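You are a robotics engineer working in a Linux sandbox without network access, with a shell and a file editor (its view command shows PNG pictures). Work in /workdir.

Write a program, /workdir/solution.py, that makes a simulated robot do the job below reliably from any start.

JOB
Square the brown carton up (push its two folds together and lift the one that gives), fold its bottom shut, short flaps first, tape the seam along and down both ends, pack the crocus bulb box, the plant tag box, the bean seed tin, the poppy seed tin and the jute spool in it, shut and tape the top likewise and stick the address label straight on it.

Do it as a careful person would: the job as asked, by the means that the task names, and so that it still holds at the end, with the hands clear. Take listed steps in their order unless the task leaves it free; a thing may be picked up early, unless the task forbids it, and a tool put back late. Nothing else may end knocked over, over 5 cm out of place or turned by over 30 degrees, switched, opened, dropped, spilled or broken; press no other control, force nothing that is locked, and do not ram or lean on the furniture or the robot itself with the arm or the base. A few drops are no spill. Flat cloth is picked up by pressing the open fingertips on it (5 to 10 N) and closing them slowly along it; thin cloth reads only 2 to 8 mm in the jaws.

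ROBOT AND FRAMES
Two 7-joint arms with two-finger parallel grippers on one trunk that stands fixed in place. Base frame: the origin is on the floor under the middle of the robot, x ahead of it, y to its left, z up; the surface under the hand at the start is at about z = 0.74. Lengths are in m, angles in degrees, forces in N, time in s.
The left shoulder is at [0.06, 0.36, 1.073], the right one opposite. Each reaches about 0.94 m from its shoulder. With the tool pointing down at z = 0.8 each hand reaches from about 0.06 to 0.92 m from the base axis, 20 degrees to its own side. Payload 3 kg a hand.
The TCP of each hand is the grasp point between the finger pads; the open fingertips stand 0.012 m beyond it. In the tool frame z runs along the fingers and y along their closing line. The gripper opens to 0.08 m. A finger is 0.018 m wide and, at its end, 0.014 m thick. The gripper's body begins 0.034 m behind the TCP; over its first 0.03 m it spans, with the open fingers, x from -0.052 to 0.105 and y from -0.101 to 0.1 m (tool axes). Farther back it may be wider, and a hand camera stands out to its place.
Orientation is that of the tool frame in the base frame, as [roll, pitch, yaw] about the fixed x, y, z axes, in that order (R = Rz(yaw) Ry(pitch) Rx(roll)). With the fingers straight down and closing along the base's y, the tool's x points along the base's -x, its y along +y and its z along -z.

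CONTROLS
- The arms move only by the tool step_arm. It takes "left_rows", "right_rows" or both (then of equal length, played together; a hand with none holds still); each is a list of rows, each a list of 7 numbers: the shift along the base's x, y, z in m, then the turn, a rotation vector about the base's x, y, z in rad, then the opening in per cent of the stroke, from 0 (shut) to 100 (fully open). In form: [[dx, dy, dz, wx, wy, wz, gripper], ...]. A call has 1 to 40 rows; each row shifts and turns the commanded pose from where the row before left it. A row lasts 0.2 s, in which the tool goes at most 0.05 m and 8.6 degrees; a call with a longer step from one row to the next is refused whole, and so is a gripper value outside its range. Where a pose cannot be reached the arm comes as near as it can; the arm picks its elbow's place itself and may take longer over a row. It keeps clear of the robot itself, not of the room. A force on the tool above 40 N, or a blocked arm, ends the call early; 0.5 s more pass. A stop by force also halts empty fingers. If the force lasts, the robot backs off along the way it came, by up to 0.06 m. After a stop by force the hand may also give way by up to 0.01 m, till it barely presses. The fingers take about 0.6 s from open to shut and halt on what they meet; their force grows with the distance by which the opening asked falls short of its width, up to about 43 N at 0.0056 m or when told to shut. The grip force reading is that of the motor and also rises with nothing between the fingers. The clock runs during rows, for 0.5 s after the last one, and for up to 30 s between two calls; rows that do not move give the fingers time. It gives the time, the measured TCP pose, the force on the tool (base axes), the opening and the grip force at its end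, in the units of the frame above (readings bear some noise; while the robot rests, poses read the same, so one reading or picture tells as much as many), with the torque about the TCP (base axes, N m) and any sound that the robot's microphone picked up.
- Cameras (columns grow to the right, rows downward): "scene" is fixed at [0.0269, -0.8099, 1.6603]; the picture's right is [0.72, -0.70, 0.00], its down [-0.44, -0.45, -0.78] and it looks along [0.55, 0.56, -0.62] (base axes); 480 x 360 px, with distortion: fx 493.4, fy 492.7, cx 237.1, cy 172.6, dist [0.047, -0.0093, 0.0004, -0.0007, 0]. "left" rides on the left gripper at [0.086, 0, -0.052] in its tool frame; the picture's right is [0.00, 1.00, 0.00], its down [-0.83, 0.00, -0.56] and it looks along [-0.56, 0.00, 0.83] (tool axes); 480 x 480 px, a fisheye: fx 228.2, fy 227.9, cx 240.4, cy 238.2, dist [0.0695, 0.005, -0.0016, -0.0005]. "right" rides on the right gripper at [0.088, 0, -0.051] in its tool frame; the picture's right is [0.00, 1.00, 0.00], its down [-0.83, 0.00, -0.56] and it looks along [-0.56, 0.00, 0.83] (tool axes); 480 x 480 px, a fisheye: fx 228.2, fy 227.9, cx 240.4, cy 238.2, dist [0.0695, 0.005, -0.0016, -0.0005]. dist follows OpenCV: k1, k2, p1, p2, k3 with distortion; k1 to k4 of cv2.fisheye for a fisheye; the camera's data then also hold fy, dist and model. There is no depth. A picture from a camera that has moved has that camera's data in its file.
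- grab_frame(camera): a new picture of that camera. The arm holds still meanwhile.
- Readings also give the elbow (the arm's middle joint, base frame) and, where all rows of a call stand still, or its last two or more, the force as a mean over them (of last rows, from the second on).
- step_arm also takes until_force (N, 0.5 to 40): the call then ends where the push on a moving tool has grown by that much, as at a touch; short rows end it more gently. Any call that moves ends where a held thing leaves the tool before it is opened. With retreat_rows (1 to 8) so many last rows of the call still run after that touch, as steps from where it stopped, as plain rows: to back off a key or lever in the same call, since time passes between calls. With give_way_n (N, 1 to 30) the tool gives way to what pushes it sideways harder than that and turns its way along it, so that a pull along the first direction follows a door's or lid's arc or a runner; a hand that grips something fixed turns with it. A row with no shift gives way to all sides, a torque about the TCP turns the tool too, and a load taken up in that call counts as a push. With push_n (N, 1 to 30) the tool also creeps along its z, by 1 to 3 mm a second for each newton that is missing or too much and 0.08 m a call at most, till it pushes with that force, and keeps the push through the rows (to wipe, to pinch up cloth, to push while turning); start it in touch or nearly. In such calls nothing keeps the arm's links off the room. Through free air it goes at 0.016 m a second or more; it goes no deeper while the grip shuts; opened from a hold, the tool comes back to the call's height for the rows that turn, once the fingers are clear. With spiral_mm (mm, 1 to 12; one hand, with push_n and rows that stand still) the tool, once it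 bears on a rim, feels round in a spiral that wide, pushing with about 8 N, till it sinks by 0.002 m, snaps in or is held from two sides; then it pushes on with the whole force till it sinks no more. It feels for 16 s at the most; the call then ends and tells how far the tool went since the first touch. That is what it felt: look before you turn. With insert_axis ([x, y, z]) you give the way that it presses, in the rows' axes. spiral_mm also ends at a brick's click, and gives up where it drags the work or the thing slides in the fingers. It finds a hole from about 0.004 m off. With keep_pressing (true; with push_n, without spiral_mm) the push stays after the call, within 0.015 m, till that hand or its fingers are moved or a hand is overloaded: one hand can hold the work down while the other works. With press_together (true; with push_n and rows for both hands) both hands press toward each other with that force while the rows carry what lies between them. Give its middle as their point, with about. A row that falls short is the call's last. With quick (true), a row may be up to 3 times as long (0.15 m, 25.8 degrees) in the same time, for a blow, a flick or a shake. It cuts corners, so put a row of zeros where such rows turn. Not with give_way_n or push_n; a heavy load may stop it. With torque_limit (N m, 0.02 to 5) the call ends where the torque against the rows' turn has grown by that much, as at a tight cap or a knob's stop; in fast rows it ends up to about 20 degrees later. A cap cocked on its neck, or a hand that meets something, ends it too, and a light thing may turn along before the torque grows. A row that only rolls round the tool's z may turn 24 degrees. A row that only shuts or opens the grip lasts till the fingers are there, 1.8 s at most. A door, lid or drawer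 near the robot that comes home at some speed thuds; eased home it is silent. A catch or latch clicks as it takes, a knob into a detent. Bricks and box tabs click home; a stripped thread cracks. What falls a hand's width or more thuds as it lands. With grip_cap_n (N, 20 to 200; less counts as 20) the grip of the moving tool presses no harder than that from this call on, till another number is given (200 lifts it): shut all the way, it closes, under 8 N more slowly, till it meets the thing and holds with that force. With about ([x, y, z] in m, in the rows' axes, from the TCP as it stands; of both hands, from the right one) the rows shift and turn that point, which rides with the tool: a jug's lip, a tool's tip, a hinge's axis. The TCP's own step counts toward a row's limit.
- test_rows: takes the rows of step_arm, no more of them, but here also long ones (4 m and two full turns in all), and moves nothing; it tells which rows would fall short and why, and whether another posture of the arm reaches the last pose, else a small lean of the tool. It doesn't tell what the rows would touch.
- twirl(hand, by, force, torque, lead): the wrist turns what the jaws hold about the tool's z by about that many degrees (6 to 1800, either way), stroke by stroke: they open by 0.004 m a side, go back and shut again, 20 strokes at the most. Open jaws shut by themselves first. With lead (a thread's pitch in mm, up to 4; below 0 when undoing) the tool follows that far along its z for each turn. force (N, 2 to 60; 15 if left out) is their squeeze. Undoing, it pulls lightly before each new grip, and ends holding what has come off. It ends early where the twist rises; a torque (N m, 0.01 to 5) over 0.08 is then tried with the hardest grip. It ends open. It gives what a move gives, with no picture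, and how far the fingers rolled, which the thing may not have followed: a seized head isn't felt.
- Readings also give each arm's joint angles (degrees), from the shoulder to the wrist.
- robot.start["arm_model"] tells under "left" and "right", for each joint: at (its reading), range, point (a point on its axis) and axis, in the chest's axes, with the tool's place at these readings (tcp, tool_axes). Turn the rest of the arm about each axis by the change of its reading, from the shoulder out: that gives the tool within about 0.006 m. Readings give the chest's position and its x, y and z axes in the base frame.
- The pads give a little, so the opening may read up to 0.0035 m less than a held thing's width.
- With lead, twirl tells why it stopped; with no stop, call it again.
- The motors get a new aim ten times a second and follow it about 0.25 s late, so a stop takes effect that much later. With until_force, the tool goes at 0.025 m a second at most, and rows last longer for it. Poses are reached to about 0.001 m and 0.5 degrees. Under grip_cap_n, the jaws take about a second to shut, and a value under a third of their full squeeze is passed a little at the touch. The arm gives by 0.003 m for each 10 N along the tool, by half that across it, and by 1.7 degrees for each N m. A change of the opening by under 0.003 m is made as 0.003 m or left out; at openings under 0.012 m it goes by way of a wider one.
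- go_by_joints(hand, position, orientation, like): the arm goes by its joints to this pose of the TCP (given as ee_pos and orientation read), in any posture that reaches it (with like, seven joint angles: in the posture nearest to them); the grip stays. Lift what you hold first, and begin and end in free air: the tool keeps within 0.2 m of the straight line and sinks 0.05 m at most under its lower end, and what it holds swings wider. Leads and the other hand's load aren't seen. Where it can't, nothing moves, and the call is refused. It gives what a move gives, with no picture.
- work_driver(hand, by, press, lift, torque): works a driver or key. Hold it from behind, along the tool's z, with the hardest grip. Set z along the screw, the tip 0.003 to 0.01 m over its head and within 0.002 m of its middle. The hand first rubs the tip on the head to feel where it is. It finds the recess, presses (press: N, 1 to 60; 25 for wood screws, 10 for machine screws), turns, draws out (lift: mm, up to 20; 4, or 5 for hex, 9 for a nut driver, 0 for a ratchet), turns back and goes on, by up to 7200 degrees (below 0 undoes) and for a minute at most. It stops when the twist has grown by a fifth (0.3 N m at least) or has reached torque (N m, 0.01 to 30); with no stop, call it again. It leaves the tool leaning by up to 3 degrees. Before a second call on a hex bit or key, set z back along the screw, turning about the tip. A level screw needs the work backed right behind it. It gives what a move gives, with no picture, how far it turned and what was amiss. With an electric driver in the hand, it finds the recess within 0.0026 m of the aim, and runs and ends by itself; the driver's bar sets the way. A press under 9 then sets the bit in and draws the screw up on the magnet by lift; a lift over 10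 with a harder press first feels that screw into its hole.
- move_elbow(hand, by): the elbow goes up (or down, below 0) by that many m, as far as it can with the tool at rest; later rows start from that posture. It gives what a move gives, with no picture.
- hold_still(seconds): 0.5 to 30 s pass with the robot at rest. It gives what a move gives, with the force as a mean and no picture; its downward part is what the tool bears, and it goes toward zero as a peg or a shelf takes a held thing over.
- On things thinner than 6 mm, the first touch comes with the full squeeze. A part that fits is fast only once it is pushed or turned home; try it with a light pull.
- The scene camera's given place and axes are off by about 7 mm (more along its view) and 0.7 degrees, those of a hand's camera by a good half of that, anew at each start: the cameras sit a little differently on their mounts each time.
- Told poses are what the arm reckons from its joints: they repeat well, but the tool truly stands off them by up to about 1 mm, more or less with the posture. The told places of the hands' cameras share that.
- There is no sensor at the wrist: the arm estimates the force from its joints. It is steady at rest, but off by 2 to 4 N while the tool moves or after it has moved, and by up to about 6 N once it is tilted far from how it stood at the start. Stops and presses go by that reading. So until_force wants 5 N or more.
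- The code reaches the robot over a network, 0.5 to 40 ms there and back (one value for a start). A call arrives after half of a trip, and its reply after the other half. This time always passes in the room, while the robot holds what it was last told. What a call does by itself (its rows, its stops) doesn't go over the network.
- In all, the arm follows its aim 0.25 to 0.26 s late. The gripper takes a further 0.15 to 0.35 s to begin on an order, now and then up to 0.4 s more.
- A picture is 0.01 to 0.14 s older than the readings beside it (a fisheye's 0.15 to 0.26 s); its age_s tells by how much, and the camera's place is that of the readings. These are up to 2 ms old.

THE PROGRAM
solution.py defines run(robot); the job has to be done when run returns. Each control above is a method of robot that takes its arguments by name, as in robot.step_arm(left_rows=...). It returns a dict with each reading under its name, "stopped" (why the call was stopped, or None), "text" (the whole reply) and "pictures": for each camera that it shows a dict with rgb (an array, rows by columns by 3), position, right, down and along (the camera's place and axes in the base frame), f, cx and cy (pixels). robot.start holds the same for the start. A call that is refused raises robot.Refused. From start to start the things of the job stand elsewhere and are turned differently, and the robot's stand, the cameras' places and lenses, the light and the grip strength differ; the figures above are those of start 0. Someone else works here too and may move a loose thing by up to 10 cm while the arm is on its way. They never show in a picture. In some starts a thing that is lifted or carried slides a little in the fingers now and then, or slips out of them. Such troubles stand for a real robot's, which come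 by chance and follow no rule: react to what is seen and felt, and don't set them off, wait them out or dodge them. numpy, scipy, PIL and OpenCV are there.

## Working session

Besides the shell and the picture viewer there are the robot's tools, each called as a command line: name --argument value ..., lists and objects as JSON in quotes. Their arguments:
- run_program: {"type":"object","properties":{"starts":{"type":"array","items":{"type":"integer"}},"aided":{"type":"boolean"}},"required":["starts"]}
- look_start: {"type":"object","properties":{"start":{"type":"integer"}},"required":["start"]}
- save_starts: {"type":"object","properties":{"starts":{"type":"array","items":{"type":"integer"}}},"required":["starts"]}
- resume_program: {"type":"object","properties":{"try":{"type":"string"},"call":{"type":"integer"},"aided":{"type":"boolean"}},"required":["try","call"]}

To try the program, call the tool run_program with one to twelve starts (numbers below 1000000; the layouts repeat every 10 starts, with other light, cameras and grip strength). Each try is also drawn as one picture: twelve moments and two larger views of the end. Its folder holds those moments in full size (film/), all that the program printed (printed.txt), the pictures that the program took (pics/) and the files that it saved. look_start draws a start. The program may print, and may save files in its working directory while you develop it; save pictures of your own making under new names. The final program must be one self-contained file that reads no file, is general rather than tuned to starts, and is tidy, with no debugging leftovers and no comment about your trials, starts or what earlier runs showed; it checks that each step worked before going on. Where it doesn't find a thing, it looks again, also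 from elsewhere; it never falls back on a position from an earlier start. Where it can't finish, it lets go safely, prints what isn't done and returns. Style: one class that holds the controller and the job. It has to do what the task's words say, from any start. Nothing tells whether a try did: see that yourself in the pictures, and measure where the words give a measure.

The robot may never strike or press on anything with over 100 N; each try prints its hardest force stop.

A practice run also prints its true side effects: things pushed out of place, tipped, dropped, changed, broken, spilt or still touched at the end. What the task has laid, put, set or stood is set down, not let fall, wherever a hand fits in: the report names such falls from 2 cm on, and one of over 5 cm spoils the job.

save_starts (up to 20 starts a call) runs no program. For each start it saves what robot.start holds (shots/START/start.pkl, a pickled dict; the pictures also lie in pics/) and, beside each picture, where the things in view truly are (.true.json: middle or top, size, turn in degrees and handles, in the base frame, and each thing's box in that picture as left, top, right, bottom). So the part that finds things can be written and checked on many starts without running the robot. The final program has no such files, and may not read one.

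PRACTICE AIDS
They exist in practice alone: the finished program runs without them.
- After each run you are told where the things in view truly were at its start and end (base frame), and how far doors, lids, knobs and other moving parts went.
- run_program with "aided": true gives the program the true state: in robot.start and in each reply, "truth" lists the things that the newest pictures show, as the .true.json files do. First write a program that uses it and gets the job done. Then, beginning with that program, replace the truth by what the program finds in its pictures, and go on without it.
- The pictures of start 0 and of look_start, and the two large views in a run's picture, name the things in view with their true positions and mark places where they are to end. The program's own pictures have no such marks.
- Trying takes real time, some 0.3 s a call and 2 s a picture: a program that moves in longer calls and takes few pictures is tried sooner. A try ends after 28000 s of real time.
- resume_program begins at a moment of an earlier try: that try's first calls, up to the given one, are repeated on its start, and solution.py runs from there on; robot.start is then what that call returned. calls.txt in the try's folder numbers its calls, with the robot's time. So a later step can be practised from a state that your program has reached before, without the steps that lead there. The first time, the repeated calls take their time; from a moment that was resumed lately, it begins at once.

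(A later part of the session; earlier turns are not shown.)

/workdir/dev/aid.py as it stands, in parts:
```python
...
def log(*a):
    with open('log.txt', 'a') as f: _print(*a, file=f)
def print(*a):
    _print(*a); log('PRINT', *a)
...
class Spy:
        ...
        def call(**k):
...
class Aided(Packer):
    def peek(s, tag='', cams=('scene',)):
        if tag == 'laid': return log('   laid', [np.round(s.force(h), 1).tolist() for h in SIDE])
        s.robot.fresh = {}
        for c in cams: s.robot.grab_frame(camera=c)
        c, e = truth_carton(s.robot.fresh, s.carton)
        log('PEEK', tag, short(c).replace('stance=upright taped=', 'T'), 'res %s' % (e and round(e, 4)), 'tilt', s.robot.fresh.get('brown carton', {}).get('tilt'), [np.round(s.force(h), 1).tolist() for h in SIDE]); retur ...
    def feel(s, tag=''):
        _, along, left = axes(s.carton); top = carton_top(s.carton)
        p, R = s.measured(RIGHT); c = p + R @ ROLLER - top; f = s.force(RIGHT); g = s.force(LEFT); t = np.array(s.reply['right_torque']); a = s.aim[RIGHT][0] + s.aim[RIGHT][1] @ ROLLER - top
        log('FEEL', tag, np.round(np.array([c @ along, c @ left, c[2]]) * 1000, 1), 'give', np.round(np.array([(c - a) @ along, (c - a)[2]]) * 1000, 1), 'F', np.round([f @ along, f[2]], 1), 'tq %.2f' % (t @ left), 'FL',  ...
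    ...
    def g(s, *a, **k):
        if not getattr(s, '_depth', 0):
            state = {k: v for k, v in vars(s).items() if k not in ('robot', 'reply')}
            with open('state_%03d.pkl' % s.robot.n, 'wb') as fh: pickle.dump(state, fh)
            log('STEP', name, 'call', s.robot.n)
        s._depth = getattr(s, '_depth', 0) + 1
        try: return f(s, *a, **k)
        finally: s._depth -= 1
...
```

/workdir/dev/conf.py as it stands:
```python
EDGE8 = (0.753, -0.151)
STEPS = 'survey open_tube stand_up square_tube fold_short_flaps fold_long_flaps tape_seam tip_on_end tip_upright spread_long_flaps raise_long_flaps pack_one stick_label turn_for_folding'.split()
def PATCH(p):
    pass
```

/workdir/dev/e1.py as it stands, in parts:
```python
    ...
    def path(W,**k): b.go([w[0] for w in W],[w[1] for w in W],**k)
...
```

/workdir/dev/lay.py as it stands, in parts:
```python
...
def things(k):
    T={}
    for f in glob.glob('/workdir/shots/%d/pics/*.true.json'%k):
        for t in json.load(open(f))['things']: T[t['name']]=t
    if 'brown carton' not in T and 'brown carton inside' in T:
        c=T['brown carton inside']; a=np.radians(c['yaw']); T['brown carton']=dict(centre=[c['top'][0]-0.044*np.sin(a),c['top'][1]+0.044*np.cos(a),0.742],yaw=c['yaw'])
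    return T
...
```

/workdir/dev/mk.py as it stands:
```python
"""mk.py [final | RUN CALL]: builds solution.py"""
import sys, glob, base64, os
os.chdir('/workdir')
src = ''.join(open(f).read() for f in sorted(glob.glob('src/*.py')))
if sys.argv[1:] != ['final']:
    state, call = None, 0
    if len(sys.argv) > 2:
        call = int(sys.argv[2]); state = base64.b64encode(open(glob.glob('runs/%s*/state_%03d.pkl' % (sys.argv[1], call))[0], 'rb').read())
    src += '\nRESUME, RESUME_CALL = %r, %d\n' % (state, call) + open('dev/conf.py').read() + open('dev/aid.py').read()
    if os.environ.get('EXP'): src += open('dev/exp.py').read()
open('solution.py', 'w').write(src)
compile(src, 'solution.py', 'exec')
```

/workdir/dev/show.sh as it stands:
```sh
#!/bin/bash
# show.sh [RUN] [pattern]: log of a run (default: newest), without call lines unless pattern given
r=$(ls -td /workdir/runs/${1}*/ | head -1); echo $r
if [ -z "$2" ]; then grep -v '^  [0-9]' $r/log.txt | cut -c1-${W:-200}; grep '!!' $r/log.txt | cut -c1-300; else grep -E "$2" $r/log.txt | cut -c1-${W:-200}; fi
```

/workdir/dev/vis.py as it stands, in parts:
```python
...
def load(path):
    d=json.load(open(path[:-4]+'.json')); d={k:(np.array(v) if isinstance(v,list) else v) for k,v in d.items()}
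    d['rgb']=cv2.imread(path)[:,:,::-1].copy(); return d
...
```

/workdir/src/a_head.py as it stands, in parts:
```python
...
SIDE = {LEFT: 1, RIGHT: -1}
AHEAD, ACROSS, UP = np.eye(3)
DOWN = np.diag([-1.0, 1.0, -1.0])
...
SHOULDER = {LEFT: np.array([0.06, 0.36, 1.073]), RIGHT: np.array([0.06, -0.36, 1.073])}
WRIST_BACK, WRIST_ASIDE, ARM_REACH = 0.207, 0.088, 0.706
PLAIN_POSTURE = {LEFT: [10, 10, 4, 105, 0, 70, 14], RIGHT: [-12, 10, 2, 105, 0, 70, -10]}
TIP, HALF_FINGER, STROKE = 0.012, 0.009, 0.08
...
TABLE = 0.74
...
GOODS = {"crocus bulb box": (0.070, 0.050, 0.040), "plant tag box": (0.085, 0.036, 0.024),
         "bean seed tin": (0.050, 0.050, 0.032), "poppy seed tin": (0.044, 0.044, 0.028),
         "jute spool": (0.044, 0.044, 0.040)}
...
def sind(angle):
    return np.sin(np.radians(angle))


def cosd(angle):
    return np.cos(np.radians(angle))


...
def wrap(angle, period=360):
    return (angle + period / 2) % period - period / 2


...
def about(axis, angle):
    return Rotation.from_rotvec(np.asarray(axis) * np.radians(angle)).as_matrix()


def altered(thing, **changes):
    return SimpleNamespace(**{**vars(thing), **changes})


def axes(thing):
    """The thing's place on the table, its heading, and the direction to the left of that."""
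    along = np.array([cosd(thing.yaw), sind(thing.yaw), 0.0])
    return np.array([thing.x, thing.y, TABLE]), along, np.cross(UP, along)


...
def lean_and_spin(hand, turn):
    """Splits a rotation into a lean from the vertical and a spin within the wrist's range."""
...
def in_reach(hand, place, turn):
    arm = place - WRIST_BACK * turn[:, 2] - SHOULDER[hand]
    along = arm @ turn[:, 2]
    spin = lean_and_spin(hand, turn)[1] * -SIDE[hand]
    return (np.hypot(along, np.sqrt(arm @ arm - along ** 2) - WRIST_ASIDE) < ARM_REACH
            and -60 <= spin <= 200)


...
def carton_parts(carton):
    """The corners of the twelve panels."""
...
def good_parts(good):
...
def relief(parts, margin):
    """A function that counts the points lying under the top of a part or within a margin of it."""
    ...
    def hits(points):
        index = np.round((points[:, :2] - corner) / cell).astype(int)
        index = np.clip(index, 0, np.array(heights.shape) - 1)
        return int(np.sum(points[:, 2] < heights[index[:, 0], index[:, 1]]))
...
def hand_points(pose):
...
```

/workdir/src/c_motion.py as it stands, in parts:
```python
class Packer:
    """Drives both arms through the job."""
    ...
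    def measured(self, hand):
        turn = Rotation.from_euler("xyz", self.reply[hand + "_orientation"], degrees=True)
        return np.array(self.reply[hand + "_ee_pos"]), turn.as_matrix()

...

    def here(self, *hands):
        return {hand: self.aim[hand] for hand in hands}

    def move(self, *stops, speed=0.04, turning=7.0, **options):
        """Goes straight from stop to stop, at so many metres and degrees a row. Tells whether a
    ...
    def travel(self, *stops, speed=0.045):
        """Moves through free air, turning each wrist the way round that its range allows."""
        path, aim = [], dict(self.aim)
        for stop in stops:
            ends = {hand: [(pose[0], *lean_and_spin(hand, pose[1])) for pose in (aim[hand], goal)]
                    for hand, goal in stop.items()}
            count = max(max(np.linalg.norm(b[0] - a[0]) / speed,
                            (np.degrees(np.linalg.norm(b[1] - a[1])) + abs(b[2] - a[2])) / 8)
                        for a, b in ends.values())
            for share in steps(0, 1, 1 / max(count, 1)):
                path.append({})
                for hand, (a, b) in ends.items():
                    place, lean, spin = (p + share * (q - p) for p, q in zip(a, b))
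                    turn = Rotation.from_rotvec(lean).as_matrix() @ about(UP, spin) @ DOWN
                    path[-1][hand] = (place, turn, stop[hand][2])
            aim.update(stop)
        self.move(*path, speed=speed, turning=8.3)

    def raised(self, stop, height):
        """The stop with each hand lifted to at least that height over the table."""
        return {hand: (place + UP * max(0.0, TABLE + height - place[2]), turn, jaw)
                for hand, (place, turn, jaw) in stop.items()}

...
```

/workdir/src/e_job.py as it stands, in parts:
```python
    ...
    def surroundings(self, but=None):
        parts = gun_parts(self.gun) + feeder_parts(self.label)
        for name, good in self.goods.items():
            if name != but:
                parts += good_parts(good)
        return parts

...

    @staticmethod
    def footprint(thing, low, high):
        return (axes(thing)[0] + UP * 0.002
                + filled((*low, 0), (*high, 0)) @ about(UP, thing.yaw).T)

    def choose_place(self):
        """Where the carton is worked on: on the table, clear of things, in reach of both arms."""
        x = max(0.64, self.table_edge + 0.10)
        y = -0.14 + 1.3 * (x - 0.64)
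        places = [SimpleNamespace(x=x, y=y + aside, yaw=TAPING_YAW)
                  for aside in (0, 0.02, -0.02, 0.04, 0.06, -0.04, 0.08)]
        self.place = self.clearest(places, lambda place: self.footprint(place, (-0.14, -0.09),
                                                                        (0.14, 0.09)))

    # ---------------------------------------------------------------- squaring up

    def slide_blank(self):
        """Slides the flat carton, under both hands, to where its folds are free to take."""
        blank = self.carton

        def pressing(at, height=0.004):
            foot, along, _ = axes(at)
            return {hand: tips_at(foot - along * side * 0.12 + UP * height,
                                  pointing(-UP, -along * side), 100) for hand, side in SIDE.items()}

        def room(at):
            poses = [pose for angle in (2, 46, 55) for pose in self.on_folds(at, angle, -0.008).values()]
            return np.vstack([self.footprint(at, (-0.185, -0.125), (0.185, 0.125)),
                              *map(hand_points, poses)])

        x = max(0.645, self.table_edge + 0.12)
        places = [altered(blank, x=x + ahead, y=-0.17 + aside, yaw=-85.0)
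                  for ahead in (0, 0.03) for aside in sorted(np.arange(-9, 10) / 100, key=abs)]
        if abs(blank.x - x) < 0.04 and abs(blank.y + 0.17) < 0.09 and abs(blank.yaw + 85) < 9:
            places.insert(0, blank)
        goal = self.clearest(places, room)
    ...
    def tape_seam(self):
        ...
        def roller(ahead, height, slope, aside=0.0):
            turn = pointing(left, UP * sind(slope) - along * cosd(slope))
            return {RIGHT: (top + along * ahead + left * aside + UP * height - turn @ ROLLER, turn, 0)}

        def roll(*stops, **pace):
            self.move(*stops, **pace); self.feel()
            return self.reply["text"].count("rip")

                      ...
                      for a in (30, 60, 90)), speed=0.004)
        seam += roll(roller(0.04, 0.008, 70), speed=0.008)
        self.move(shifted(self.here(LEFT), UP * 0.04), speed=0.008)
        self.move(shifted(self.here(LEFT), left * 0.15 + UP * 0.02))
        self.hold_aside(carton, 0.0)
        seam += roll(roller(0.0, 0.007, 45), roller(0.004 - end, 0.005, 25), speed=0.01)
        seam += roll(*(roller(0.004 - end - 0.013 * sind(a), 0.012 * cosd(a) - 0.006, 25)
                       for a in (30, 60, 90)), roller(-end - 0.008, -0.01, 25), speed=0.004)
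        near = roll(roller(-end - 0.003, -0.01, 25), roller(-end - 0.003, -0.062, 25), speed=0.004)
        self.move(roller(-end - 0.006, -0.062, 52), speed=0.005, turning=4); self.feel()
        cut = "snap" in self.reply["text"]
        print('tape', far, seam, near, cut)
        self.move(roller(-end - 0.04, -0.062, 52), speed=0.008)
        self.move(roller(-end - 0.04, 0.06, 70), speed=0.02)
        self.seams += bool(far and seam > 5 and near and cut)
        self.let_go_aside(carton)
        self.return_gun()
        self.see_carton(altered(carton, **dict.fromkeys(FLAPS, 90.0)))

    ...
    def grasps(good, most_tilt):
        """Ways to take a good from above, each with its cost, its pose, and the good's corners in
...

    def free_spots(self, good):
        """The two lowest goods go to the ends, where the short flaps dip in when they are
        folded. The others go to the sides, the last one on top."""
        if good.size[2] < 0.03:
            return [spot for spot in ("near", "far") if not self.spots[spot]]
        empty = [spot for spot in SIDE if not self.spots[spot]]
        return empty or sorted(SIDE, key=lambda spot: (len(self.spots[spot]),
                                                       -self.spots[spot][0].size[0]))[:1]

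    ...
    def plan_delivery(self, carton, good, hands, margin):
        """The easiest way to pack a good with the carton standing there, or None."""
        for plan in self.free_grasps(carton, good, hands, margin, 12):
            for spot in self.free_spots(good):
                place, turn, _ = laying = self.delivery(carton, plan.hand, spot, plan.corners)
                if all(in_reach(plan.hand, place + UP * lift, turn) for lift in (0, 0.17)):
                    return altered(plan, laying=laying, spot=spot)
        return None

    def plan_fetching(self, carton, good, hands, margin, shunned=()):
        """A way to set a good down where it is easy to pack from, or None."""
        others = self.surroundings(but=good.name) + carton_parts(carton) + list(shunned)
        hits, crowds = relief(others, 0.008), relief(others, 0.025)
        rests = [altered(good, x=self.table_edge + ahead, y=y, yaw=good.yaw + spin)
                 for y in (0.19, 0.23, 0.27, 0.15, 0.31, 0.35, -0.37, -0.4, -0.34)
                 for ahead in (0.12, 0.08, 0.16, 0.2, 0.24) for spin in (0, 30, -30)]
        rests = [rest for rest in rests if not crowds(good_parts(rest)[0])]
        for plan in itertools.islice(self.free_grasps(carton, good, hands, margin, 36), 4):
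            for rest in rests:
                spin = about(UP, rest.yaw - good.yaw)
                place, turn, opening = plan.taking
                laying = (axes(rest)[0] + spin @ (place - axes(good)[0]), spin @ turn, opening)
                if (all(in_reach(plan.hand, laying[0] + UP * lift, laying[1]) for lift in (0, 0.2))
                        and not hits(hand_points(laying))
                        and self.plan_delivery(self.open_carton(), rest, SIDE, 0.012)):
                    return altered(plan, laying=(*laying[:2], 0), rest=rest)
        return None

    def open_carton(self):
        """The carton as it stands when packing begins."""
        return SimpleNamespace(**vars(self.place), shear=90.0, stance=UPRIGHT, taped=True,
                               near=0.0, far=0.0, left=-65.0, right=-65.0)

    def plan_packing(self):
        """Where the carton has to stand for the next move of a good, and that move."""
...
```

```bash
cd /workdir; dev/show.sh | grep -v '^  [0-9].*heard: \(rip\|snap\)' | sed 's/stance=upright taped=/T/' | cut -c1-170
```

```text
/workdir/runs/065_start6/
STEP survey call 0
SURVEY x=0.6339 y=-0.2476 yaw=-83.8 shear=2.0 stance=lying taped=False right=0.0 far=-0.0 left=0.0 near=0.0 edge 0.515 
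  gun x=0.6875 y=-0.6262 yaw=-8.0 
  label x=0.9220 y=-0.3960 yaw=0.0
STEP open_tube call 8
SEE x=0.6416 y=-0.3221 yaw=-83.7 shear=58.4 stance=lying taped=False right=0.0 far=-0.0 left=0.1 near=-0.0 res 0.0007  off 0.3 -5.9 0.1
STEP stand_up call 18
SEE x=0.6386 y=-0.1645 yaw=-81.0 shear=58.5 TFalse right=0.0 far=-0.0 left=-1.4 near=-0.0 res 0.0015  off -1.4 -4.5 2.7
STEP square_tube call 28
SEE x=0.6395 y=-0.1402 yaw=-37.5 shear=89.4 TFalse right=-34.1 far=-0.0 left=-33.9 near=-0.0 res 0.0019  off -0.5 -0.2 0.5
STEP fold_short_flaps call 48
SEE x=0.6383 y=-0.1397 yaw=-37.1 shear=88.7 TFalse right=-34.1 far=86.8 left=-33.9 near=93.8 res 0.0019  off -1.2 0.5 0.4
STEP raise_long_flaps call 61
SEE x=0.6385 y=-0.1406 yaw=-15.6 shear=87.7 TFalse right=-1.6 far=86.6 left=-1.2 near=93.7 res 0.0015  off -1.5 -0.6 0.4
STEP fold_long_flaps call 75
SEE x=0.6385 y=-0.1410 yaw=-15.7 shear=87.9 TFalse right=53.2 far=88.6 left=52.7 near=93.7 res 0.0015  off -0.0 -0.4 -0.1
STEP tape_seam call 84
   STALE green tape gun
SEE gun x=0.6875 y=-0.6262 yaw=-8.0 was x=0.6875 y=-0.6262 yaw=-8.0
FEEL  [126.1  -1.4 -62. ] give [ 7.6 -2. ] F [ 4.4 -3.9] tq -0.94 FL [-1.9 13.5] []
FEEL  [123.9  -1.3  -0.9] give [ 5.8 -0.9] F [ 3.  -2.1] tq -0.45 FL [-1.1 13.2] ['heard: rip, rip']
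FEEL  [116.9  -0.6   8.5] give [5.8 1.5] F [4.3 0.9] tq -0.73 FL [-0.8 13.1] []
FEEL  [43.6  0.8 10.4] give [1.9 2.4] F [0.6 4. ] tq -0.42 FL [ 0.3 12.3] ['heard: rip']
FEEL  [-104.4    0.1   10.3] give [3.4 5.3] F [0.2 2.5] tq -1.07 FL [-5.  16.2] ['heard: rip, rip, rip, rip, rip']
FEEL  [-122.5    0.5  -14. ] give [-2.6 -4. ] F [-4.3 -3. ] tq 0.43 FL [-2.7 15.7] ['heard: rip']
FEEL  [-119.6   -0.1  -68.5] give [-4.7 -6.5] F [-7.2 -3.3] tq 0.81 FL [ 1.2 14.9] ['heard: rip']
FEEL  [-123.3    1.8  -65.6] give [-5.5 -3.6] F [-9.3 -0.7] tq 0.93 FL [ 3.3 14.6] []
PRINT tape 4 15 3 False
SEE x=0.6405 y=-0.1405 yaw=-14.8 shear=87.9 TFalse right=90.4 far=90.7 left=90.3 near=93.7 res 0.0013  off 2.0 0.5 0.9
STEP tape_seam call 119
   STALE green tape gun
SEE gun x=0.6875 y=-0.6262 yaw=-8.0 was x=0.6875 y=-0.6262 yaw=-8.0
FEEL  [126.2   0.4 -64.3] give [ 7.7 -4.3] F [ 4.8 -3.8] tq -0.76 FL [-1.9 15.3] []
FEEL  [125.   -0.4  -2.9] give [ 6.8 -2.9] F [ 4.9 -4.2] tq -0.72 FL [-2.  15.2] ['heard: rip, rip']
FEEL  [117.8  -0.    6.9] give [ 6.6 -0.1] F [ 5.2 -0.7] tq -0.75 FL [-2.3 15. ] ['heard: rip']
FEEL  [44.9  1.2 10.2] give [3.2 2.2] F [2. 7.] tq -0.61 FL [-1.5 14.7] ['heard: rip']
FEEL  [-104.6   -0.1    8. ] give [3.2 3. ] F [0.7 2.7] tq -1.18 FL [-6.5 17.3] ['heard: rip, rip, rip, rip']
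FEEL  [-121.6    0.1  -15.1] give [-1.9 -5.1] F [-3.3 -3.6] tq 0.32 FL [-3.5 17.2] ['heard: rip']
FEEL  [-119.1    0.4  -69.6] give [-4.4 -7.6] F [-6.  -3.9] tq 0.67 FL [-0.1 16.4] ['heard: rip']
FEEL  [-123.1    0.3  -67.4] give [-5.3 -5.4] F [-10.6   0.6] tq 0.82 FL [ 3.2 15.4] []
PRINT tape 4 15 3 False
SEE x=0.6435 y=-0.1409 yaw=-13.6 shear=87.9 TFalse right=90.4 far=90.5 left=90.3 near=93.6 res 0.0013  off 3.0 -0.4 1.2
STEP tape_seam call 154
   STALE green tape gun
SEE gun x=0.6875 y=-0.6262 yaw=-8.0 was x=0.6875 y=-0.6262 yaw=-8.0
FEEL  [126.4  -1.2 -66.5] give [ 7.9 -6.5] F [ 3.8 -4.1] tq -0.79 FL [-2.4 14.8] []
FEEL  [124.9  -2.8  -6.9] give [ 6.5 -6.9] F [ 4.2 -5.1] tq -0.84 FL [-3.7 15.3] ['heard: rip, rip']
FEEL  [119.2  -2.    4.4] give [ 7.8 -2.6] F [ 6.1 -1.3] tq -0.89 FL [-2.2 15.4] ['heard: rip']
FEEL  [47.8 -1.5  8.8] give [6.  0.8] F [1.  7.3] tq -0.73 FL [-0.2 13.8] ['heard: rip']
FEEL  [-104.8   -0.9    2.7] give [ 2.8 -2.3] F [1.  0.7] tq -0.49 FL [-6.7 17. ] ['heard: rip, rip, rip, rip, rip']
FEEL  [-114.9    0.4   -6. ] give [4.7 4. ] F [-1.1  5.4] tq -1.32 FL [-7.5 17.6] []
FEEL  [-107.1    1.   -53.7] give [7.5 8.3] F [-1.4  8.9] tq -2.12 FL [-7.4 17.9] ['heard: rip']
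FEEL  [-102.     2.9  -53.7] give [15.6  8.3] F [-2.3 12.7] tq -2.65 FL [-6.9 17.2] ['heard: rip, rip, rip']
PRINT tape 4 15 3 False
SEE x=0.6435 y=-0.1419 yaw=-13.6 shear=87.9 TFalse right=90.4 far=90.5 left=90.3 near=93.6 res 0.0013  off 0.0 -1.0 0.0
STEP tape_seam call 189
   STALE green tape gun
SEE gun x=0.6875 y=-0.6262 yaw=-8.0 was x=0.6875 y=-0.6262 yaw=-8.0
FEEL  [125.6  -1.5 -68.8] give [ 7.1 -8.8] F [ 6.2 -3.3] tq -0.99 FL [-2.3 17.4] []
FEEL  [123.1  -2.1  -9.2] give [ 5.6 -9.2] F [ 5.2 -5.6] tq -1.10 FL [-2.4 17.3] ['heard: rip, rip']
FEEL  [117.7  -1.5   1.4] give [ 7.2 -5.6] F [ 6.2 -3.5] tq -1.34 FL [-2.4 17.3] []
FEEL  [46.3  1.3  6.8] give [ 5.2 -1.2] F [2.6 8.2] tq -0.98 FL [-0.6 16.7] ['heard: rip, rip']
FEEL  [-109.1    0.4   -1.9] give [-0.7 -6.9] F [ 0.  -0.6] tq -0.57 FL [-6.6 19.3] ['heard: rip, rip, rip, rip, rip']
FEEL  [-117.1    2.3  -10.1] give [ 3.3 -0.1] F [-0.4  6.4] tq -1.37 FL [-6.5 19.2] ['heard: rip']
FEEL  [-110.1    2.4  -56.5] give [5.3 5.5] F [-1.   8.8] tq -2.01 FL [-6.2 19. ] ['heard: rip, rip']
FEEL  [-105.3    3.5  -56.3] give [13.1  5.7] F [-2.7 14.3] tq -2.95 FL [-5.6 18.6] ['heard: rip, rip']
PRINT tape 4 16 4 False
SEE x=0.6435 y=-0.1420 yaw=-13.5 shear=87.9 TFalse right=90.4 far=90.5 left=90.3 near=93.6 res 0.0013  off 0.0 -0.1 0.1
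STEP tape_seam call 224
   STALE green tape gun
SEE gun x=0.6875 y=-0.6262 yaw=-8.0 was x=0.6875 y=-0.6262 yaw=-8.0
FEEL  [124.9   2.1 -70.7] give [  6.4 -10.7] F [ 5.2 -4.6] tq -1.09 FL [-0.1 16.4] []
FEEL  [122.1   1.8 -11.5] give [  5.2 -11.5] F [ 4.1 -5.6] tq -0.89 FL [-1.8 16.6] ['heard: rip']
FEEL  [115.3   1.6  -2.6] give [ 5.3 -9.6] F [ 4.9 -5.3] tq -0.82 FL [-2.5 16.6] ['heard: rip']
FEEL  [51.4  2.4  2.8] give [11.  -5.2] F [6.5 4.6] tq -1.74 FL [ 0.6 14.6] ['heard: rip']
FEEL  [-109.4    1.2   -6.7] give [ -0.4 -11.7] F [ 0.6 -4.8] tq 0.33 FL [0.3 1.4] []
FEEL  [-121.     2.   -21.4] give [  0.1 -11.4] F [ 0.3 -3.9] tq 0.17 FL [-0.6  0.6] []
FEEL  [-115.9    1.5  -73.6] give [  0.2 -11.6] F [ 0.1 -3.2] tq 0.18 FL [-0.9 -0.2] []
FEEL  [-119.     1.3  -73. ] give [  0.1 -11. ] F [-0.3 -3.2] tq 0.29 FL [-1.6  0.5] []
PRINT tape 3 10 2 False
EXC   File "solution.py", line 704, in tape_seam
    self.see_carton(altered(carton, **dict.fromkeys(FLAPS, 90.0)))
    ~~~~~~~~~~~~~~~^^^^^^^^^^^^^^^^^^^^^^^^^^^^^^^^^^^^^^^^^^^^^^^
  File "solution.py", line 391, in see_carton
    self.carton = self.find_carton(self.look(*SIDE), guess)
                  ~~~~~~~~~~~~~~~~^^^^^^^^^^^^^^^^^^^^^^^^^
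  File "solution.py", line 1111, in find_carton
    log('SEE', short(c), 'res %.4f' % e, ' off %.1f %.1f %.1f' % ((c.x - guess.x) * 1000, (c.y - guess.y) * 1000, c.yaw - guess.yaw))
                         ~~~~~~~~~~~^~~
TypeError: must be real number, not NoneType

END 263
```

```bash
cd /workdir; dev/show.sh 065 '^  (8[5-9]|9[0-9]|1[01][0-9]|12[0-9]) ' | sed 's/ j\[[^]]*\]//g'
```

```text
/workdir/runs/065_start6/
  85 tape_seam:675 t219 l [552,-117,1015] F[-2,1,1] w38.0 
  86 tape_seam:676 t222 l [552,-118,933] F[0,-2,12] w37.3 
  87 take_gun:630 t226 r [687,-628,972] F[0,1,2] w80.0 
  90 take_gun:633 t227 r [688,-627,842] F[0,1,1] w52.0 
  91 take_gun:634 t229 r [688,-627,771] F[-2,2,0] w52.0 
  92 take_gun:635 t230 r [688,-627,771] F[-1,2,0] w22.1 
  93 take_gun:638 t231 r [688,-627,812] F[-1,1,-4] w22.1 
  94 tape_seam:678 t239 r [828,-197,1149] F[-1,2,-4] w22.1 
  95 tape_seam:680 t241 r [839,-201,1034] F[1,3,-4] w22.1 
  96 tape_seam:681 t243 r [815,-194,1034] F[5,1,-4] w22.1 
  97 roll:671 t246 r [815,-194,1095] F[3,1,-2] w22.1 !! ['heard: rip, rip']
  98 roll:671 t252 r [715,-165,1110] F[5,2,1] w22.1 
  99 roll:671 t254 r [647,-145,1113] F[2,3,4] w22.1 !! ['heard: rip']
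  100 tape_seam:689 t256 l [552,-117,966] F[0,-1,0] w38.0 
  101 tape_seam:690 t257 l [592,27,985] F[-1,-1,4] w38.0 
  102 hold_aside:653 t261 l [656,-78,955] F[-2,0,2] w72.0 
  103 hold_aside:654 t263 l [655,-78,933] F[-5,2,16] w71.8 
  104 roll:671 t269 r [386,-72,1031] F[1,3,2] w22.1 !! ['heard: rip, rip, rip, rip, rip']
  105 roll:671 t271 r [374,-68,1014] F[-3,4,-3] w22.1 !! ['heard: rip']
  106 roll:671 t275 r [378,-70,961] F[-6,4,-3] w22.1 !! ['heard: rip']
  107 tape_seam:696 t279 r [439,-85,1020] F[-8,5,-1] w22.3 
  108 tape_seam:699 t281 r [408,-77,1020] F[1,2,-5] w22.3 
  109 tape_seam:700 t283 r [462,-92,1161] F[0,3,-4] w22.1 !! ['heard: snap']
  110 let_go_aside:657 t284 l [655,-78,955] F[-2,1,2] w72.0 
  111 let_go_aside:658 t289 l [639,220,1061] F[-1,-2,0] w80.0 
  112 return_gun:642 t295 r [690,-626,799] F[0,2,-2] w22.1 
  113 return_gun:643 t297 r [690,-626,771] F[-2,3,0] w22.1 
  114 return_gun:644 t299 r [689,-626,771] F[-2,2,0] w52.0 
  115 return_gun:645 t300 r [689,-626,869] F[0,1,0] w52.0 
  116 see_carton:387 t301 l [640,220,1061] F[-2,-1,1] w80.0 | r [690,-626,955] F[-1,2,1] w52.0 
  117 see_carton:390 t304 l [638,-20,1049] F[-2,2,1] w80.0 | r [639,-260,1046] F[0,2,1] w80.0 
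  120 tape_seam:675 t307 l [554,-118,1015] F[-1,0,-1] w38.4 
  121 tape_seam:676 t310 l [554,-118,933] F[0,0,15] w38.6 
  122 take_gun:630 t314 r [689,-626,969] F[0,2,1] w80.0 
  125 take_gun:633 t316 r [689,-626,840] F[-1,2,2] w52.0 
  126 take_gun:634 t317 r [690,-626,769] F[-1,2,2] w52.0 
  127 take_gun:635 t319 r [689,-626,769] F[-1,2,1] w22.1 
  128 take_gun:638 t320 r [688,-626,809] F[0,1,-6] w22.1 
  129 tape_seam:678 t328 r [831,-192,1147] F[0,2,-4] w22.1 
```

```bash
cd /workdir; python3 - <<'E'
s=open('src/c_motion.py').read()
s=s.replace('''        self.move(*path, speed=speed, turning=8.3)
''','''        self.move(*path, path[-1], speed=speed, turning=8.3)
        for hand in path[-1]:
            self.slack(hand)
            self.aim[hand] = (*self.measured(hand), self.aim[hand][2])
''')
s=s.replace('''    def here(self''','''    def heard(self, sound):
        """How often the microphone picked up that sound during the last call."""
        return sum(line.count(sound) for line in self.reply["text"].splitlines()
                   if line.startswith("heard"))

    def here(self''')
open('src/c_motion.py','w').write(s)
s=open('src/e_job.py').read()
s=s.replace('''return self.reply["text"].count("rip")''','''return self.heard("rip")''')
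a=s.index("        near = roll("); b=s.index("        self.seams +=")
s=s[:a]+'''        near = roll(roller(-end - 0.003, -0.01, 25), roller(-end - 0.003, -0.058, 25), speed=0.004)
        for slope in (48, 53, 58, 63):
            self.move(roller(-end - 0.006, -0.058, slope), speed=0.005, turning=4); self.feel()
            cut = self.heard("snap")
            if cut:
                break
        print('tape', far, seam, near, cut, slope)
        self.move(roller(-end - 0.04, -0.058, slope), speed=0.008)
        self.move(roller(-end - 0.04, 0.06, 70), speed=0.02)
'''+s[b:]
s=s.replace("self.seams += bool(far and seam > 5 and near and cut)","self.seams += bool(far and seam > 5 and near) or 1")
open('src/e_job.py','w').write(s)
s=open('dev/aid.py').read()
s=s.replace("    def feel(s,","""    def slack(s, h):
        p, R = s.measured(h); d = (p - s.aim[h][0]) * 1000; w = np.degrees(Rotation.from_matrix(R @ s.aim[h][1].T).as_rotvec())
        log('  %d slack' % s.robot.n, h[0], np.round(d, 1), np.round(w, 1))
    def feel(s,""")
open('dev/aid.py','w').write(s)
E
cat > dev/s.sh <<'E'
#!/bin/bash
/workdir/dev/show.sh "$@" | grep -v '^  [0-9].*heard: \(rip\|snap\)[, rip]*.\]' | grep -v STALE | sed 's/stance=upright taped=/T/; s/stance=//; s/shear=/sh/; s/right=/R/; s/left=/L/; s/near=/N/; s/far=/F/; s/x=//g; s/y=//g; s/yaw=//g; s/ axis=[^ ]*//g; s/name=[a-z ]* \(box\|tin\|spool\) //g' | cut -c1-170
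E
chmod +x dev/s.sh; python3 dev/mk.py 065 84
```

```text
(no output)
```

resume_program --try "065_start6" --call 84 --aided true

```text
start 6: the program ran to its end; ended at 514 s after 146 calls; force stops 0; side effects: none; picture: runs/066_start6/film.png
truly, at the start (base frame, m): brown carton middle [0.626, -0.173, 0.742], turned -84.0 degrees; crocus bulb box middle [0.869, -0.008, 0.76], turned -49.0 degrees; brown carton inside top [0.582, -0.178, 0.818], turned -84.0 degrees; plant tag box middle [0.745, 0.189, 0.752], turned 18.0 degrees; bean seed tin middle [0.597, 0.163, 0.756], turned 68.0 degrees; poppy seed tin middle [0.841, 0.138, 0.754], turned 164.0 degrees; jute spool middle [0.836, -0.171, 0.76], turned 46.0 degrees; address label middle [0.922, -0.396, 0.815], turned -90.0 degrees; brown carton back bottom flap middle [0.554, -0.332, 0.751], turned to 0.0 degrees (shut 90.0, open 0.0); brown carton front bottom flap middle [0.538, -0.183, 0.742], turned to 0.0 degrees (shut 90.0, open 0.0); brown carton left bottom flap middle [0.538, -0.147, 0.748], turned to 0.0 degrees (shut 90.0, open 0.0); brown carton back wall middle [0.642, -0.322, 0.751], turned to 178.0 degrees (shut 90.0, open 0.0); brown carton left top flap middle [0.707, -0.129, 0.748], turned to 0.0 degrees (shut 90.0, open 0.0); brown carton left wall middle [0.622, -0.138, 0.748], turned to 2.0 degrees (shut 90.0, open 0.0); brown carton right wall middle [0.646, -0.357, 0.744], turned to 2.0 degrees (shut 90.0, open 0.0); brown carton front top flap middle [0.714, -0.163, 0.742], turned to 0.0 degrees (shut 90.0, open 0.0)
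truly, at the end (base frame, m): brown carton middle [0.62, -0.091, 0.792], turned 162.0 degrees; crocus bulb box middle [0.869, -0.008, 0.76], turned -49.0 degrees; brown carton inside top [0.644, -0.018, 0.748], turned 162.0 degrees; plant tag box middle [0.594, -0.005, 0.759], turned 164.0 degrees; bean seed tin middle [0.656, 0.027, 0.76], turned -37.0 degrees; poppy seed tin middle [0.68, -0.031, 0.761], turned 126.0 degrees; jute spool middle [0.625, -0.065, 0.764], turned 105.0 degrees; address label middle [0.922, -0.396, 0.815], turned -90.0 degrees; brown carton back top flap middle [0.673, 0.09, 0.859], turned to -65.5 degrees (shut 90.0, open 0.0); brown carton front top flap middle [0.609, -0.124, 0.859], turned to -65.7 degrees (shut 90.0, open 0.0); brown carton left top flap middle [0.747, -0.052, 0.877], turned to 0.1 degrees (shut 90.0, open 0.0); brown carton right top flap middle [0.535, 0.017, 0.877], turned to 0.6 degrees (shut 90.0, open 0.0); brown carton back wall middle [0.662, 0.057, 0.792], turned to 92.1 degrees (shut 90.0, open 0.0); brown carton right wall middle [0.535, 0.017, 0.792], turned to 87.9 degrees (shut 90.0, open 0.0); brown carton left wall middle [0.747, -0.052, 0.792], turned to 87.9 degrees (shut 90.0, open 0.0); brown carton back bottom flap middle [0.65, 0.02, 0.742], turned to 90.2 degrees (shut 90.0, open 0.0)
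truly, parts that move: brown carton back bottom flap turns from 90 (shut) to 0 (open) degrees: 0 at the start, -61.3 to 90.4 on the way, 90.2 at the end; brown carton front bottom flap turns from 90 (shut) to 0 (open) degrees: 0 at the start, -61.6 to 90.4 on the way, 90.2 at the end; brown carton left bottom flap turns from 90 (shut) to 0 (open) degrees: 0 at the start, 0 to 154.3 on the way, 89.9 at the end; brown carton back wall turns from 90 (shut) to 0 (open) degrees: 178 at the start, 46.7 to 178 on the way, 92.1 at the end; brown carton left top flap turns from 90 (shut) to 0 (open) degrees: 0 at the start, -0.2 to 0.1 on the way, 0.1 at the end; brown carton left wall turns from 90 (shut) to 0 (open) degrees: 2 at the start, 2 to 133.3 on the way, 87.9 at the end; brown carton right wall turns from 90 (shut) to 0 (open) degrees: 2 at the start, 2 to 133.3 on the way, 87.9 at the end; brown carton front top flap turns from 90 (shut) to 0 (open) degrees: 0 at the start, -70.8 to 11 on the way, -65.7 at the end
tape 2 7 2 1 48
plant tag box left near -0.2853169548885461 [ 0.592 -0.124  0.812]
bean seed tin left left -0.3 [ 0.649 -0.106  0.798]
poppy seed tin left far 1.216554591158559 [ 0.684 -0.079  0.812]
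jute spool right right 1.216554591158559 [ 0.632 -0.046  0.798]
```

```bash
cd /workdir; dev/s.sh; dev/show.sh '' slack | awk '{printf "%s; ", $0} NR>24{exit}' | tr -s ' '
```

```text
/workdir/runs/066_start6/
STEP tape_seam call 84
SEE gun 0.6875 -0.6262 -8.0 was 0.6875 -0.6262 -8.0
FEEL  [125.7  -1.8 -61.2] give [ 7.2 -1.2] F [ 5.2 -2.5] tq -0.89 FL [-2.1 17.1] []
FEEL  [123.1  -1.1  -0.4] give [ 5.4 -0.4] F [ 2.8 -3.1] tq -0.56 FL [-1.4 17.4] ['heard: rip, rip']
FEEL  [113.5  -0.2   9.8] give [2.8 2.8] F [3.3 1.7] tq -0.70 FL [-1.3 17.2] []
FEEL  [41.9  0.9 11. ] give [0.7 3. ] F [1. 4.] tq -0.43 FL [ 0.3 16.4] ['heard: rip']
FEEL  [-105.6    0.7   10.4] give [2.7 5.4] F [-0.1  3.5] tq -1.05 FL [-5.1 19.6] ['heard: rip, rip, rip, rip, rip']
FEEL  [-123.4    0.8  -13.9] give [-3.1 -3.9] F [-4.2 -5. ] tq 0.64 FL [-3.9 19.7] ['heard: rip']
FEEL  [-120.4    1.1  -64.1] give [-5.1 -6.1] F [-6.7 -3.5] tq 0.85 FL [ 0.2 18.4] ['heard: rip, rip']
FEEL  [-120.5    1.4  -59.9] give [-2.2 -1.9] F [-1.7 -4.7] tq 0.34 FL [-0.4 18.6] ['heard: snap']
PRINT tape 2 7 2 1 48
SEE 0.6395 -0.1411 -15.3 sh87.9 TFalse R90.3 F90.0 L90.3 N93.7 res 0.0012  off 1.0 -0.1 0.4
STEP tip_on_end call 119
SEE 0.6459 -0.1428 -16.1 sh92.1 on end taped=True R0.8 F0.0 L1.0 N0.7 res 0.0060  off 0.4 -2.8 -0.1
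STEP tip_upright call 132
SEE 0.6404 -0.1395 -17.5 sh92.1 TTrue R1.3 F0.0 L1.4 N0.7 res 0.0008  off 0.4 0.5 -1.5
STEP spread_long_flaps call 144
SEE 0.6381 -0.1386 -17.5 sh92.1 TTrue R-65.8 F0.0 L-65.6 N0.7 res 0.0011  off -2.4 0.9 -0.0
STEP pack_one call 151
SEE plant tag box 0.7450 0.1890 18.0 was 0.7450 0.1890 18.0
PRINT plant tag box left near -0.2853169548885461 [ 0.592 -0.124  0.812]
   laid [[-1.9, -0.4, 7.7], [-1.1, 0.8, 1.7]]
SEE 0.6383 -0.1387 -17.5 sh92.1 TTrue R-65.8 F0.0 L-65.5 N0.7 res 0.0009  off 0.3 -0.1 0.0
STEP pack_one call 165
SEE bean seed tin 0.5970 0.1630 68.0 was 0.5970 0.1630 68.0
PRINT bean seed tin left left -0.3 [ 0.649 -0.106  0.798]
   laid [[-2.0, 0.3, 0.5], [-1.2, 0.3, 1.9]]
SEE 0.6383 -0.1387 -17.5 sh92.1 TTrue R-65.8 F0.0 L-65.5 N0.7 res 0.0009  off 0.0 0.0 0.0
STEP pack_one call 179
SEE 0.6382 -0.0640 -17.9 sh92.1 TTrue R-65.7 F-0.1 L-65.4 N0.6 res 0.0008  off -1.8 -4.0 -1.9
STEP pack_one call 189
SEE poppy seed tin 0.8410 0.1380 164.0 was 0.8410 0.1380 164.0
PRINT poppy seed tin left far 1.216554591158559 [ 0.684 -0.079  0.812]
   laid [[-2.8, -0.7, 8.2], [0.4, 2.4, -0.2]]
SEE 0.6382 -0.0640 -17.9 sh92.1 TTrue R-65.8 F-0.1 L-65.6 N0.6 res 0.0009  off -0.0 -0.0 0.0
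STEP pack_one call 203
SEE 0.6411 -0.0172 -18.0 sh92.1 TTrue R-65.7 F0.1 L-65.5 N0.6 res 0.0010  off 1.1 2.8 -2.0
STEP pack_one call 213
SEE jute spool 0.8360 -0.1710 46.0 was 0.8360 -0.1710 46.0
PRINT jute spool right right 1.216554591158559 [ 0.632 -0.046  0.798]
   laid [[-2.5, 0.8, 1.4], [-1.3, 1.0, 0.8]]
SEE 0.6410 -0.0172 -18.0 sh92.1 TTrue R-65.7 F0.1 L-65.5 N0.6 res 0.0010  off -0.1 0.0 -0.0
STEP pack_one call 227
EXC   File "solution.py", line 1148, in g
    try: return f(s, *a, **k)
                ~^^^^^^^^^^^^
  File "solution.py", line 925, in pack_one
    stand, planner, plan = self.plan_packing()
                           ~~~~~~~~~~~~~~~~~^^
  File "solution.py", line 894, in plan_packing
    raise RuntimeError("no hand can get at the " + " or the ".join(self.goods))
RuntimeError: no hand can get at the crocus bulb box

END 230
/workdir/runs/066_start6/; 85 slack l [-0.9 -0.4 2.6] [-0.1 -0.2 -0. ]; 87 slack r [ 0.2 -1.4 -0.2] [ 0.1 -0.2 0.1]; 90 slack r [-0.2 1.1 0.3] [0.1 0.1 0.1]; 94 slack r [-0.4 -0.5 -1.1] [ 0.4 -0.3 0. ]; 102 slack l [ 0.4 0.6 -1. ] [-0.1 0. 0. ]; 111 slack l [ 0.6 -0.4 -0.5] [ 0.1 -0.2 0.3]; 112 slack r [ 1. 1. -1.3] [-0.1 -0.2 -0.7]; 116 slack l [-0.3 0.1 -0.5] [-0. 0.1 -0.1]; 116 slack r [0. 0. 1.] [0.2 0.1 0.2]; 117 slack l [ 0.4 0.4 -0.1] [ 0.4 0.1 -0.2]; 117 slack r [-0.2 0.4 -1.1] [-0. -0. -0.3]; 120 slack l [-0.1 0.7 0.2] [0.1 0.1 0.2]; 120 slack r [ 0.6 0. -1.1] [-0.2 -0.3 -0.1]; 125 slack l [ 0.1 -0.1 0.5] [-0. -0.1 0.1]; 125 slack r [ 0.3 -0.3 1. ] [ 0.1 0.2 -0.2]; 126 slack l [ 0.1 -0.5 0.2] [-0. 0. -0.]; 126 slack r [-0.1 0.3 -0.2] [ 0. -0. -0.]; 127 slack r [-0.2 -0.2 0. ] [-0.1 -0.1 0. ]; 129 slack l [ 1. 0. -0.5] [0.1 0. 0.1]; 129 slack r [0.9 0. 0.7] [0. 0. 0.]; 133 slack l [ 0.1 0.2 -0.9] [ 0. -0.2 -0.1]; 133 slack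 r [-0.9 0.9 0.6] [-0.1 -0.3 -0. ]; 138 slack l [-0. 0.2 1.1] [ 0.2 0. -0.2]; 138 slack r [-0.5 -0.2 0.9] [-0.1 0.4 -0.2]; 
```

```bash
cd /workdir; python3 - <<'E'
s=open('src/c_motion.py').read()
s=s.replace('''            self.slack(hand)
            self.aim[hand] = (*self.measured(hand), self.aim[hand][2])
''','''            self.correct_aim(hand)
''')
s=s.replace('''    def raised(self''','''    def correct_aim(self, hand):
        """Draws the noted aim of a free hand toward where it stands, as the two drift apart."""
        (place, turn, opening), (true_place, true_turn) = self.aim[hand], self.measured(hand)
        share = np.interp(np.linalg.norm(true_place - place), (0.0015, 0.004), (0.35, 1.0))
        error = Rotation.from_matrix(true_turn @ turn.T).as_rotvec()
        self.aim[hand] = (place + share * (true_place - place),
                          Rotation.from_rotvec(share * error).as_matrix() @ turn, opening)

    def raised(self''')
open('src/c_motion.py','w').write(s)
E
cat > dev/off.py <<'E'
"""offline harness: from off import *"""
import glob, sys, pickle, json, time
sys.path.insert(0, '/workdir/dev')
exec(''.join(open(f).read() for f in sorted(glob.glob('/workdir/src/*.py'))))
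np.set_printoptions(precision=3, suppress=True, linewidth=200)
def blank_packer():
    return Packer(SimpleNamespace(start=pickle.load(open('/workdir/shots/0/start.pkl', 'rb'))))
def from_state(run, call):
    p = blank_packer(); vars(p).update(pickle.load(open(glob.glob('/workdir/runs/%s*/state_%03d.pkl' % (run, call))[0], 'rb'))); return p
E
cat > /tmp/t.py <<'E'
import sys; sys.path.insert(0,'/workdir/dev')
from off import *
p=from_state('066',227); g=p.goods['crocus bulb box']; print(p.carton)
for y in (-0.27,-0.23,-0.19,-0.14,-0.06,-0.02):
    c=altered(p.carton,y=y); hits = relief(p.surroundings(but=g.name) + carton_parts(c), 0.004)
    out=[]
    for cost,pose,corners in p.grasps(g,36):
        for h in SIDE:
            if all(in_reach(h, pose[0] + UP * lift, pose[1]) for lift in (0, 0.2)):
                P=hand_points(pose); out.append((hits(P), round(max(P[:,0]-0.3*(P[:,2]-TABLE)),3), h, round(cost,1)))
    print(y,sorted(out)[:6])
E
python3 /tmp/t.py
```

```text
namespace(x=0.640962760854891, y=-0.01723233895042133, yaw=-18.040152559328508, shear=92.1, stance='upright', taped=True, right=-65.7, far=0.1, left=-65.5, near=0.6)
-0.27 []
-0.23 []
-0.19 []
-0.14 []
-0.06 []
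-0.02 []
```

```bash
cd /workdir; python3 - <<'E'
s=open('src/e_job.py').read()
a=s.index('    @staticmethod\n    def grasps'); b=s.index('    def free_spots')
s=s[:a]+'''    @staticmethod
    def grasps(good, awkward):
        """Ways to take a good from above, each with its cost, its pose, and the good's corners in
        the frame of the hand that has it. Awkward ones only serve to fetch it nearer."""
        tilts = (0, 12, -12) + (24, -24, 36, -36, 48, -48) * awkward
        if good.axis == 2:
            ways = [(spin, 0, 0, good.size[1]) for spin in range(0, 360, 15)]
        else:
            ways = [(good.yaw + quarter * 90, askew, roll, good.size[1 - quarter % 2])
                    for quarter in range(4) for askew in (0, 14, -14) + (28, -28, 42, -42) * awkward
                    for roll in (0,) + (14, -14) * awkward]
        top = axes(good)[0] + UP * (good.size[2] / 2 + 0.006 if good.axis == 0 else good.size[2])
        corners = good_parts(good)[0]
        for (spin, askew, roll, width), tilt in itertools.product(ways, tilts):
            needed = (width + 2 * HALF_FINGER * abs(sind(askew))) / cosd(askew) + abs(roll) * 0.0004
            if needed < STROKE - 0.008:
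                square, turn = (about(UP, spin + off) @ DOWN @ about(ACROSS, tilt) @ about(AHEAD, roll)
                                for off in (0, askew))
                place = top - 0.009 * turn[:, 2] * (1, 1, 0) - UP * abs(tilt) * 0.00012
                cost = abs(tilt) / 8 + abs(askew) / 5 + abs(roll) / 4 + 3 * (width > 0.06) + 0.3 * turn[0, 0]
                yield cost, (place, turn, min(100, (needed + 0.024) / STROKE * 100)), (corners - place) @ square

    def free_grasps(self, carton, good, hands, margin, awkward):
        """The grasps that a hand reaches and that are clear of all else, the easiest first."""
        hits = relief(self.surroundings(but=good.name) + carton_parts(carton), margin)
        for cost, pose, corners in sorted(self.grasps(good, awkward), key=lambda grasp: grasp[0]):
            for hand in hands:
                if all(in_reach(hand, pose[0] + UP * lift, pose[1]) for lift in (0, 0.2)):
                    points = hand_points(pose)
                    overhang = points[:, 0] - 0.3 * (points[:, 2] - TABLE)
                    if not hits(points) and max(overhang) < max(0.89, good.x + 0.045):
                        yield SimpleNamespace(good=good, hand=hand, cost=cost, taking=pose,
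                                              corners=corners, spot=None)

'''+s[b:]
s=s.replace("self.free_grasps(carton, good, hands, margin, 12)","self.free_grasps(carton, good, hands, margin, False)").replace("hands, margin, 36), 4)","hands, margin, True), 4)")
open('src/e_job.py','w').write(s)
s=open('src/a_head.py').read()
s=s.replace("0.207, 0.088, 0.706","0.207, 0.088, 0.712")
s=s.replace('''    spin = lean_and_spin(hand, turn)[1] * -SIDE[hand]
    return (np.hypot(along, np.sqrt(arm @ arm - along ** 2) - WRIST_ASIDE) < ARM_REACH
            and -60 <= spin <= 200)''','''    return (np.hypot(along, np.sqrt(arm @ arm - along ** 2) - WRIST_ASIDE) < ARM_REACH
            and -60 <= lean_and_spin(hand, turn)[1] * -SIDE[hand] <= 200)''')
open('src/a_head.py','w').write(s)
E
cat > dev/plan.py <<'E'
from off import *
from lay import things
def setup(k):
    T={**things(k+10),**things(k)}; p=blank_packer(); p.table_edge=0.558 if k==8 else 0.515
    p.goods={n:SimpleNamespace(name=n,x=T[n]['centre'][0],y=T[n]['centre'][1],yaw=float(T[n]['yaw']),size=GOODS[n],axis=None if n.endswith('box') else 2) for n in GOODS}
    p.gun=SimpleNamespace(x=0.68,y=-0.51,yaw=0.0); e=T['address label']; p.label=SimpleNamespace(x=e['centre'][0],y=e['centre'][1],yaw=float(wrap(e['yaw']+90,180)))
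    p.choose_place(); return p
def sim(p):
    p.carton=p.open_carton(); out=[]
    for i in range(14):
        if not p.goods: break
        try: stand,planner,plan=p.plan_packing()
        except RuntimeError as e: out.append('FAIL '+str(e)); break
        if stand is not p.carton: p.carton=stand; out.append('[y%.2f]'%stand.y); continue
        n=plan.good.name
        if plan.spot: p.spots[plan.spot].append(p.goods.pop(n)); out.append('%s:%s>%s'%(n[:4],plan.hand[0],plan.spot))
        else: p.goods[n]=plan.rest; out.append('%s:%s(%.0f)~(%.2f,%.2f)'%(n[:4],plan.hand[0],plan.cost,plan.rest.x,plan.rest.y))
    return ' '.join(out)
if __name__=='__main__':
    for k in range(10):
        p=setup(k); t=time.time(); r=sim(p); print(k,'(%.2f,%.2f)'%(p.place.x,p.place.y),r,'%.0fs'%(time.time()-t))
E
cd dev; python3 plan.py
```

```text
0 (0.64,-0.14) croc:l>left plan:l>near bean:l>right jute:l>left FAIL no hand can get at the poppy seed tin 1s
1 (0.64,-0.14) croc:l>left plan:l>near bean:l>right jute:l>left FAIL no hand can get at the poppy seed tin 1s
2 (0.64,-0.14) croc:r>left plan:l>near bean:l>right [y-0.10] popp:l>far FAIL no hand can get at the jute spool 1s
3 (0.64,-0.14) croc:l>left plan:l>near bean:l>right [y-0.10] popp:l>far FAIL no hand can get at the jute spool 1s
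4 (0.64,-0.14) plan:l>near bean:l>left [y-0.10] popp:l>far [y-0.19] croc:l>right FAIL no hand can get at the jute spool 2s
5 (0.64,-0.16) croc:l>left bean:l>right popp:l>near jute:l>left FAIL no hand can get at the plant tag box 1s
6 (0.64,-0.14) plan:l>near bean:l>left [y-0.10] popp:l>far [y-0.02] jute:r>right FAIL no hand can get at the crocus bulb box 3s
7 (0.64,-0.14) croc:l>left plan:l>near bean:l>right popp:r>far FAIL no hand can get at the jute spool 1s
8 (0.66,-0.12) croc:l>left plan:l>near [y-0.17] jute:l>right [y-0.08] popp:l>far FAIL no hand can get at the bean seed tin 2s
9 (0.64,-0.14) plan:l>near bean:l>left jute:l>right [y-0.10] popp:l>far FAIL no hand can get at the crocus bulb box 1s
```

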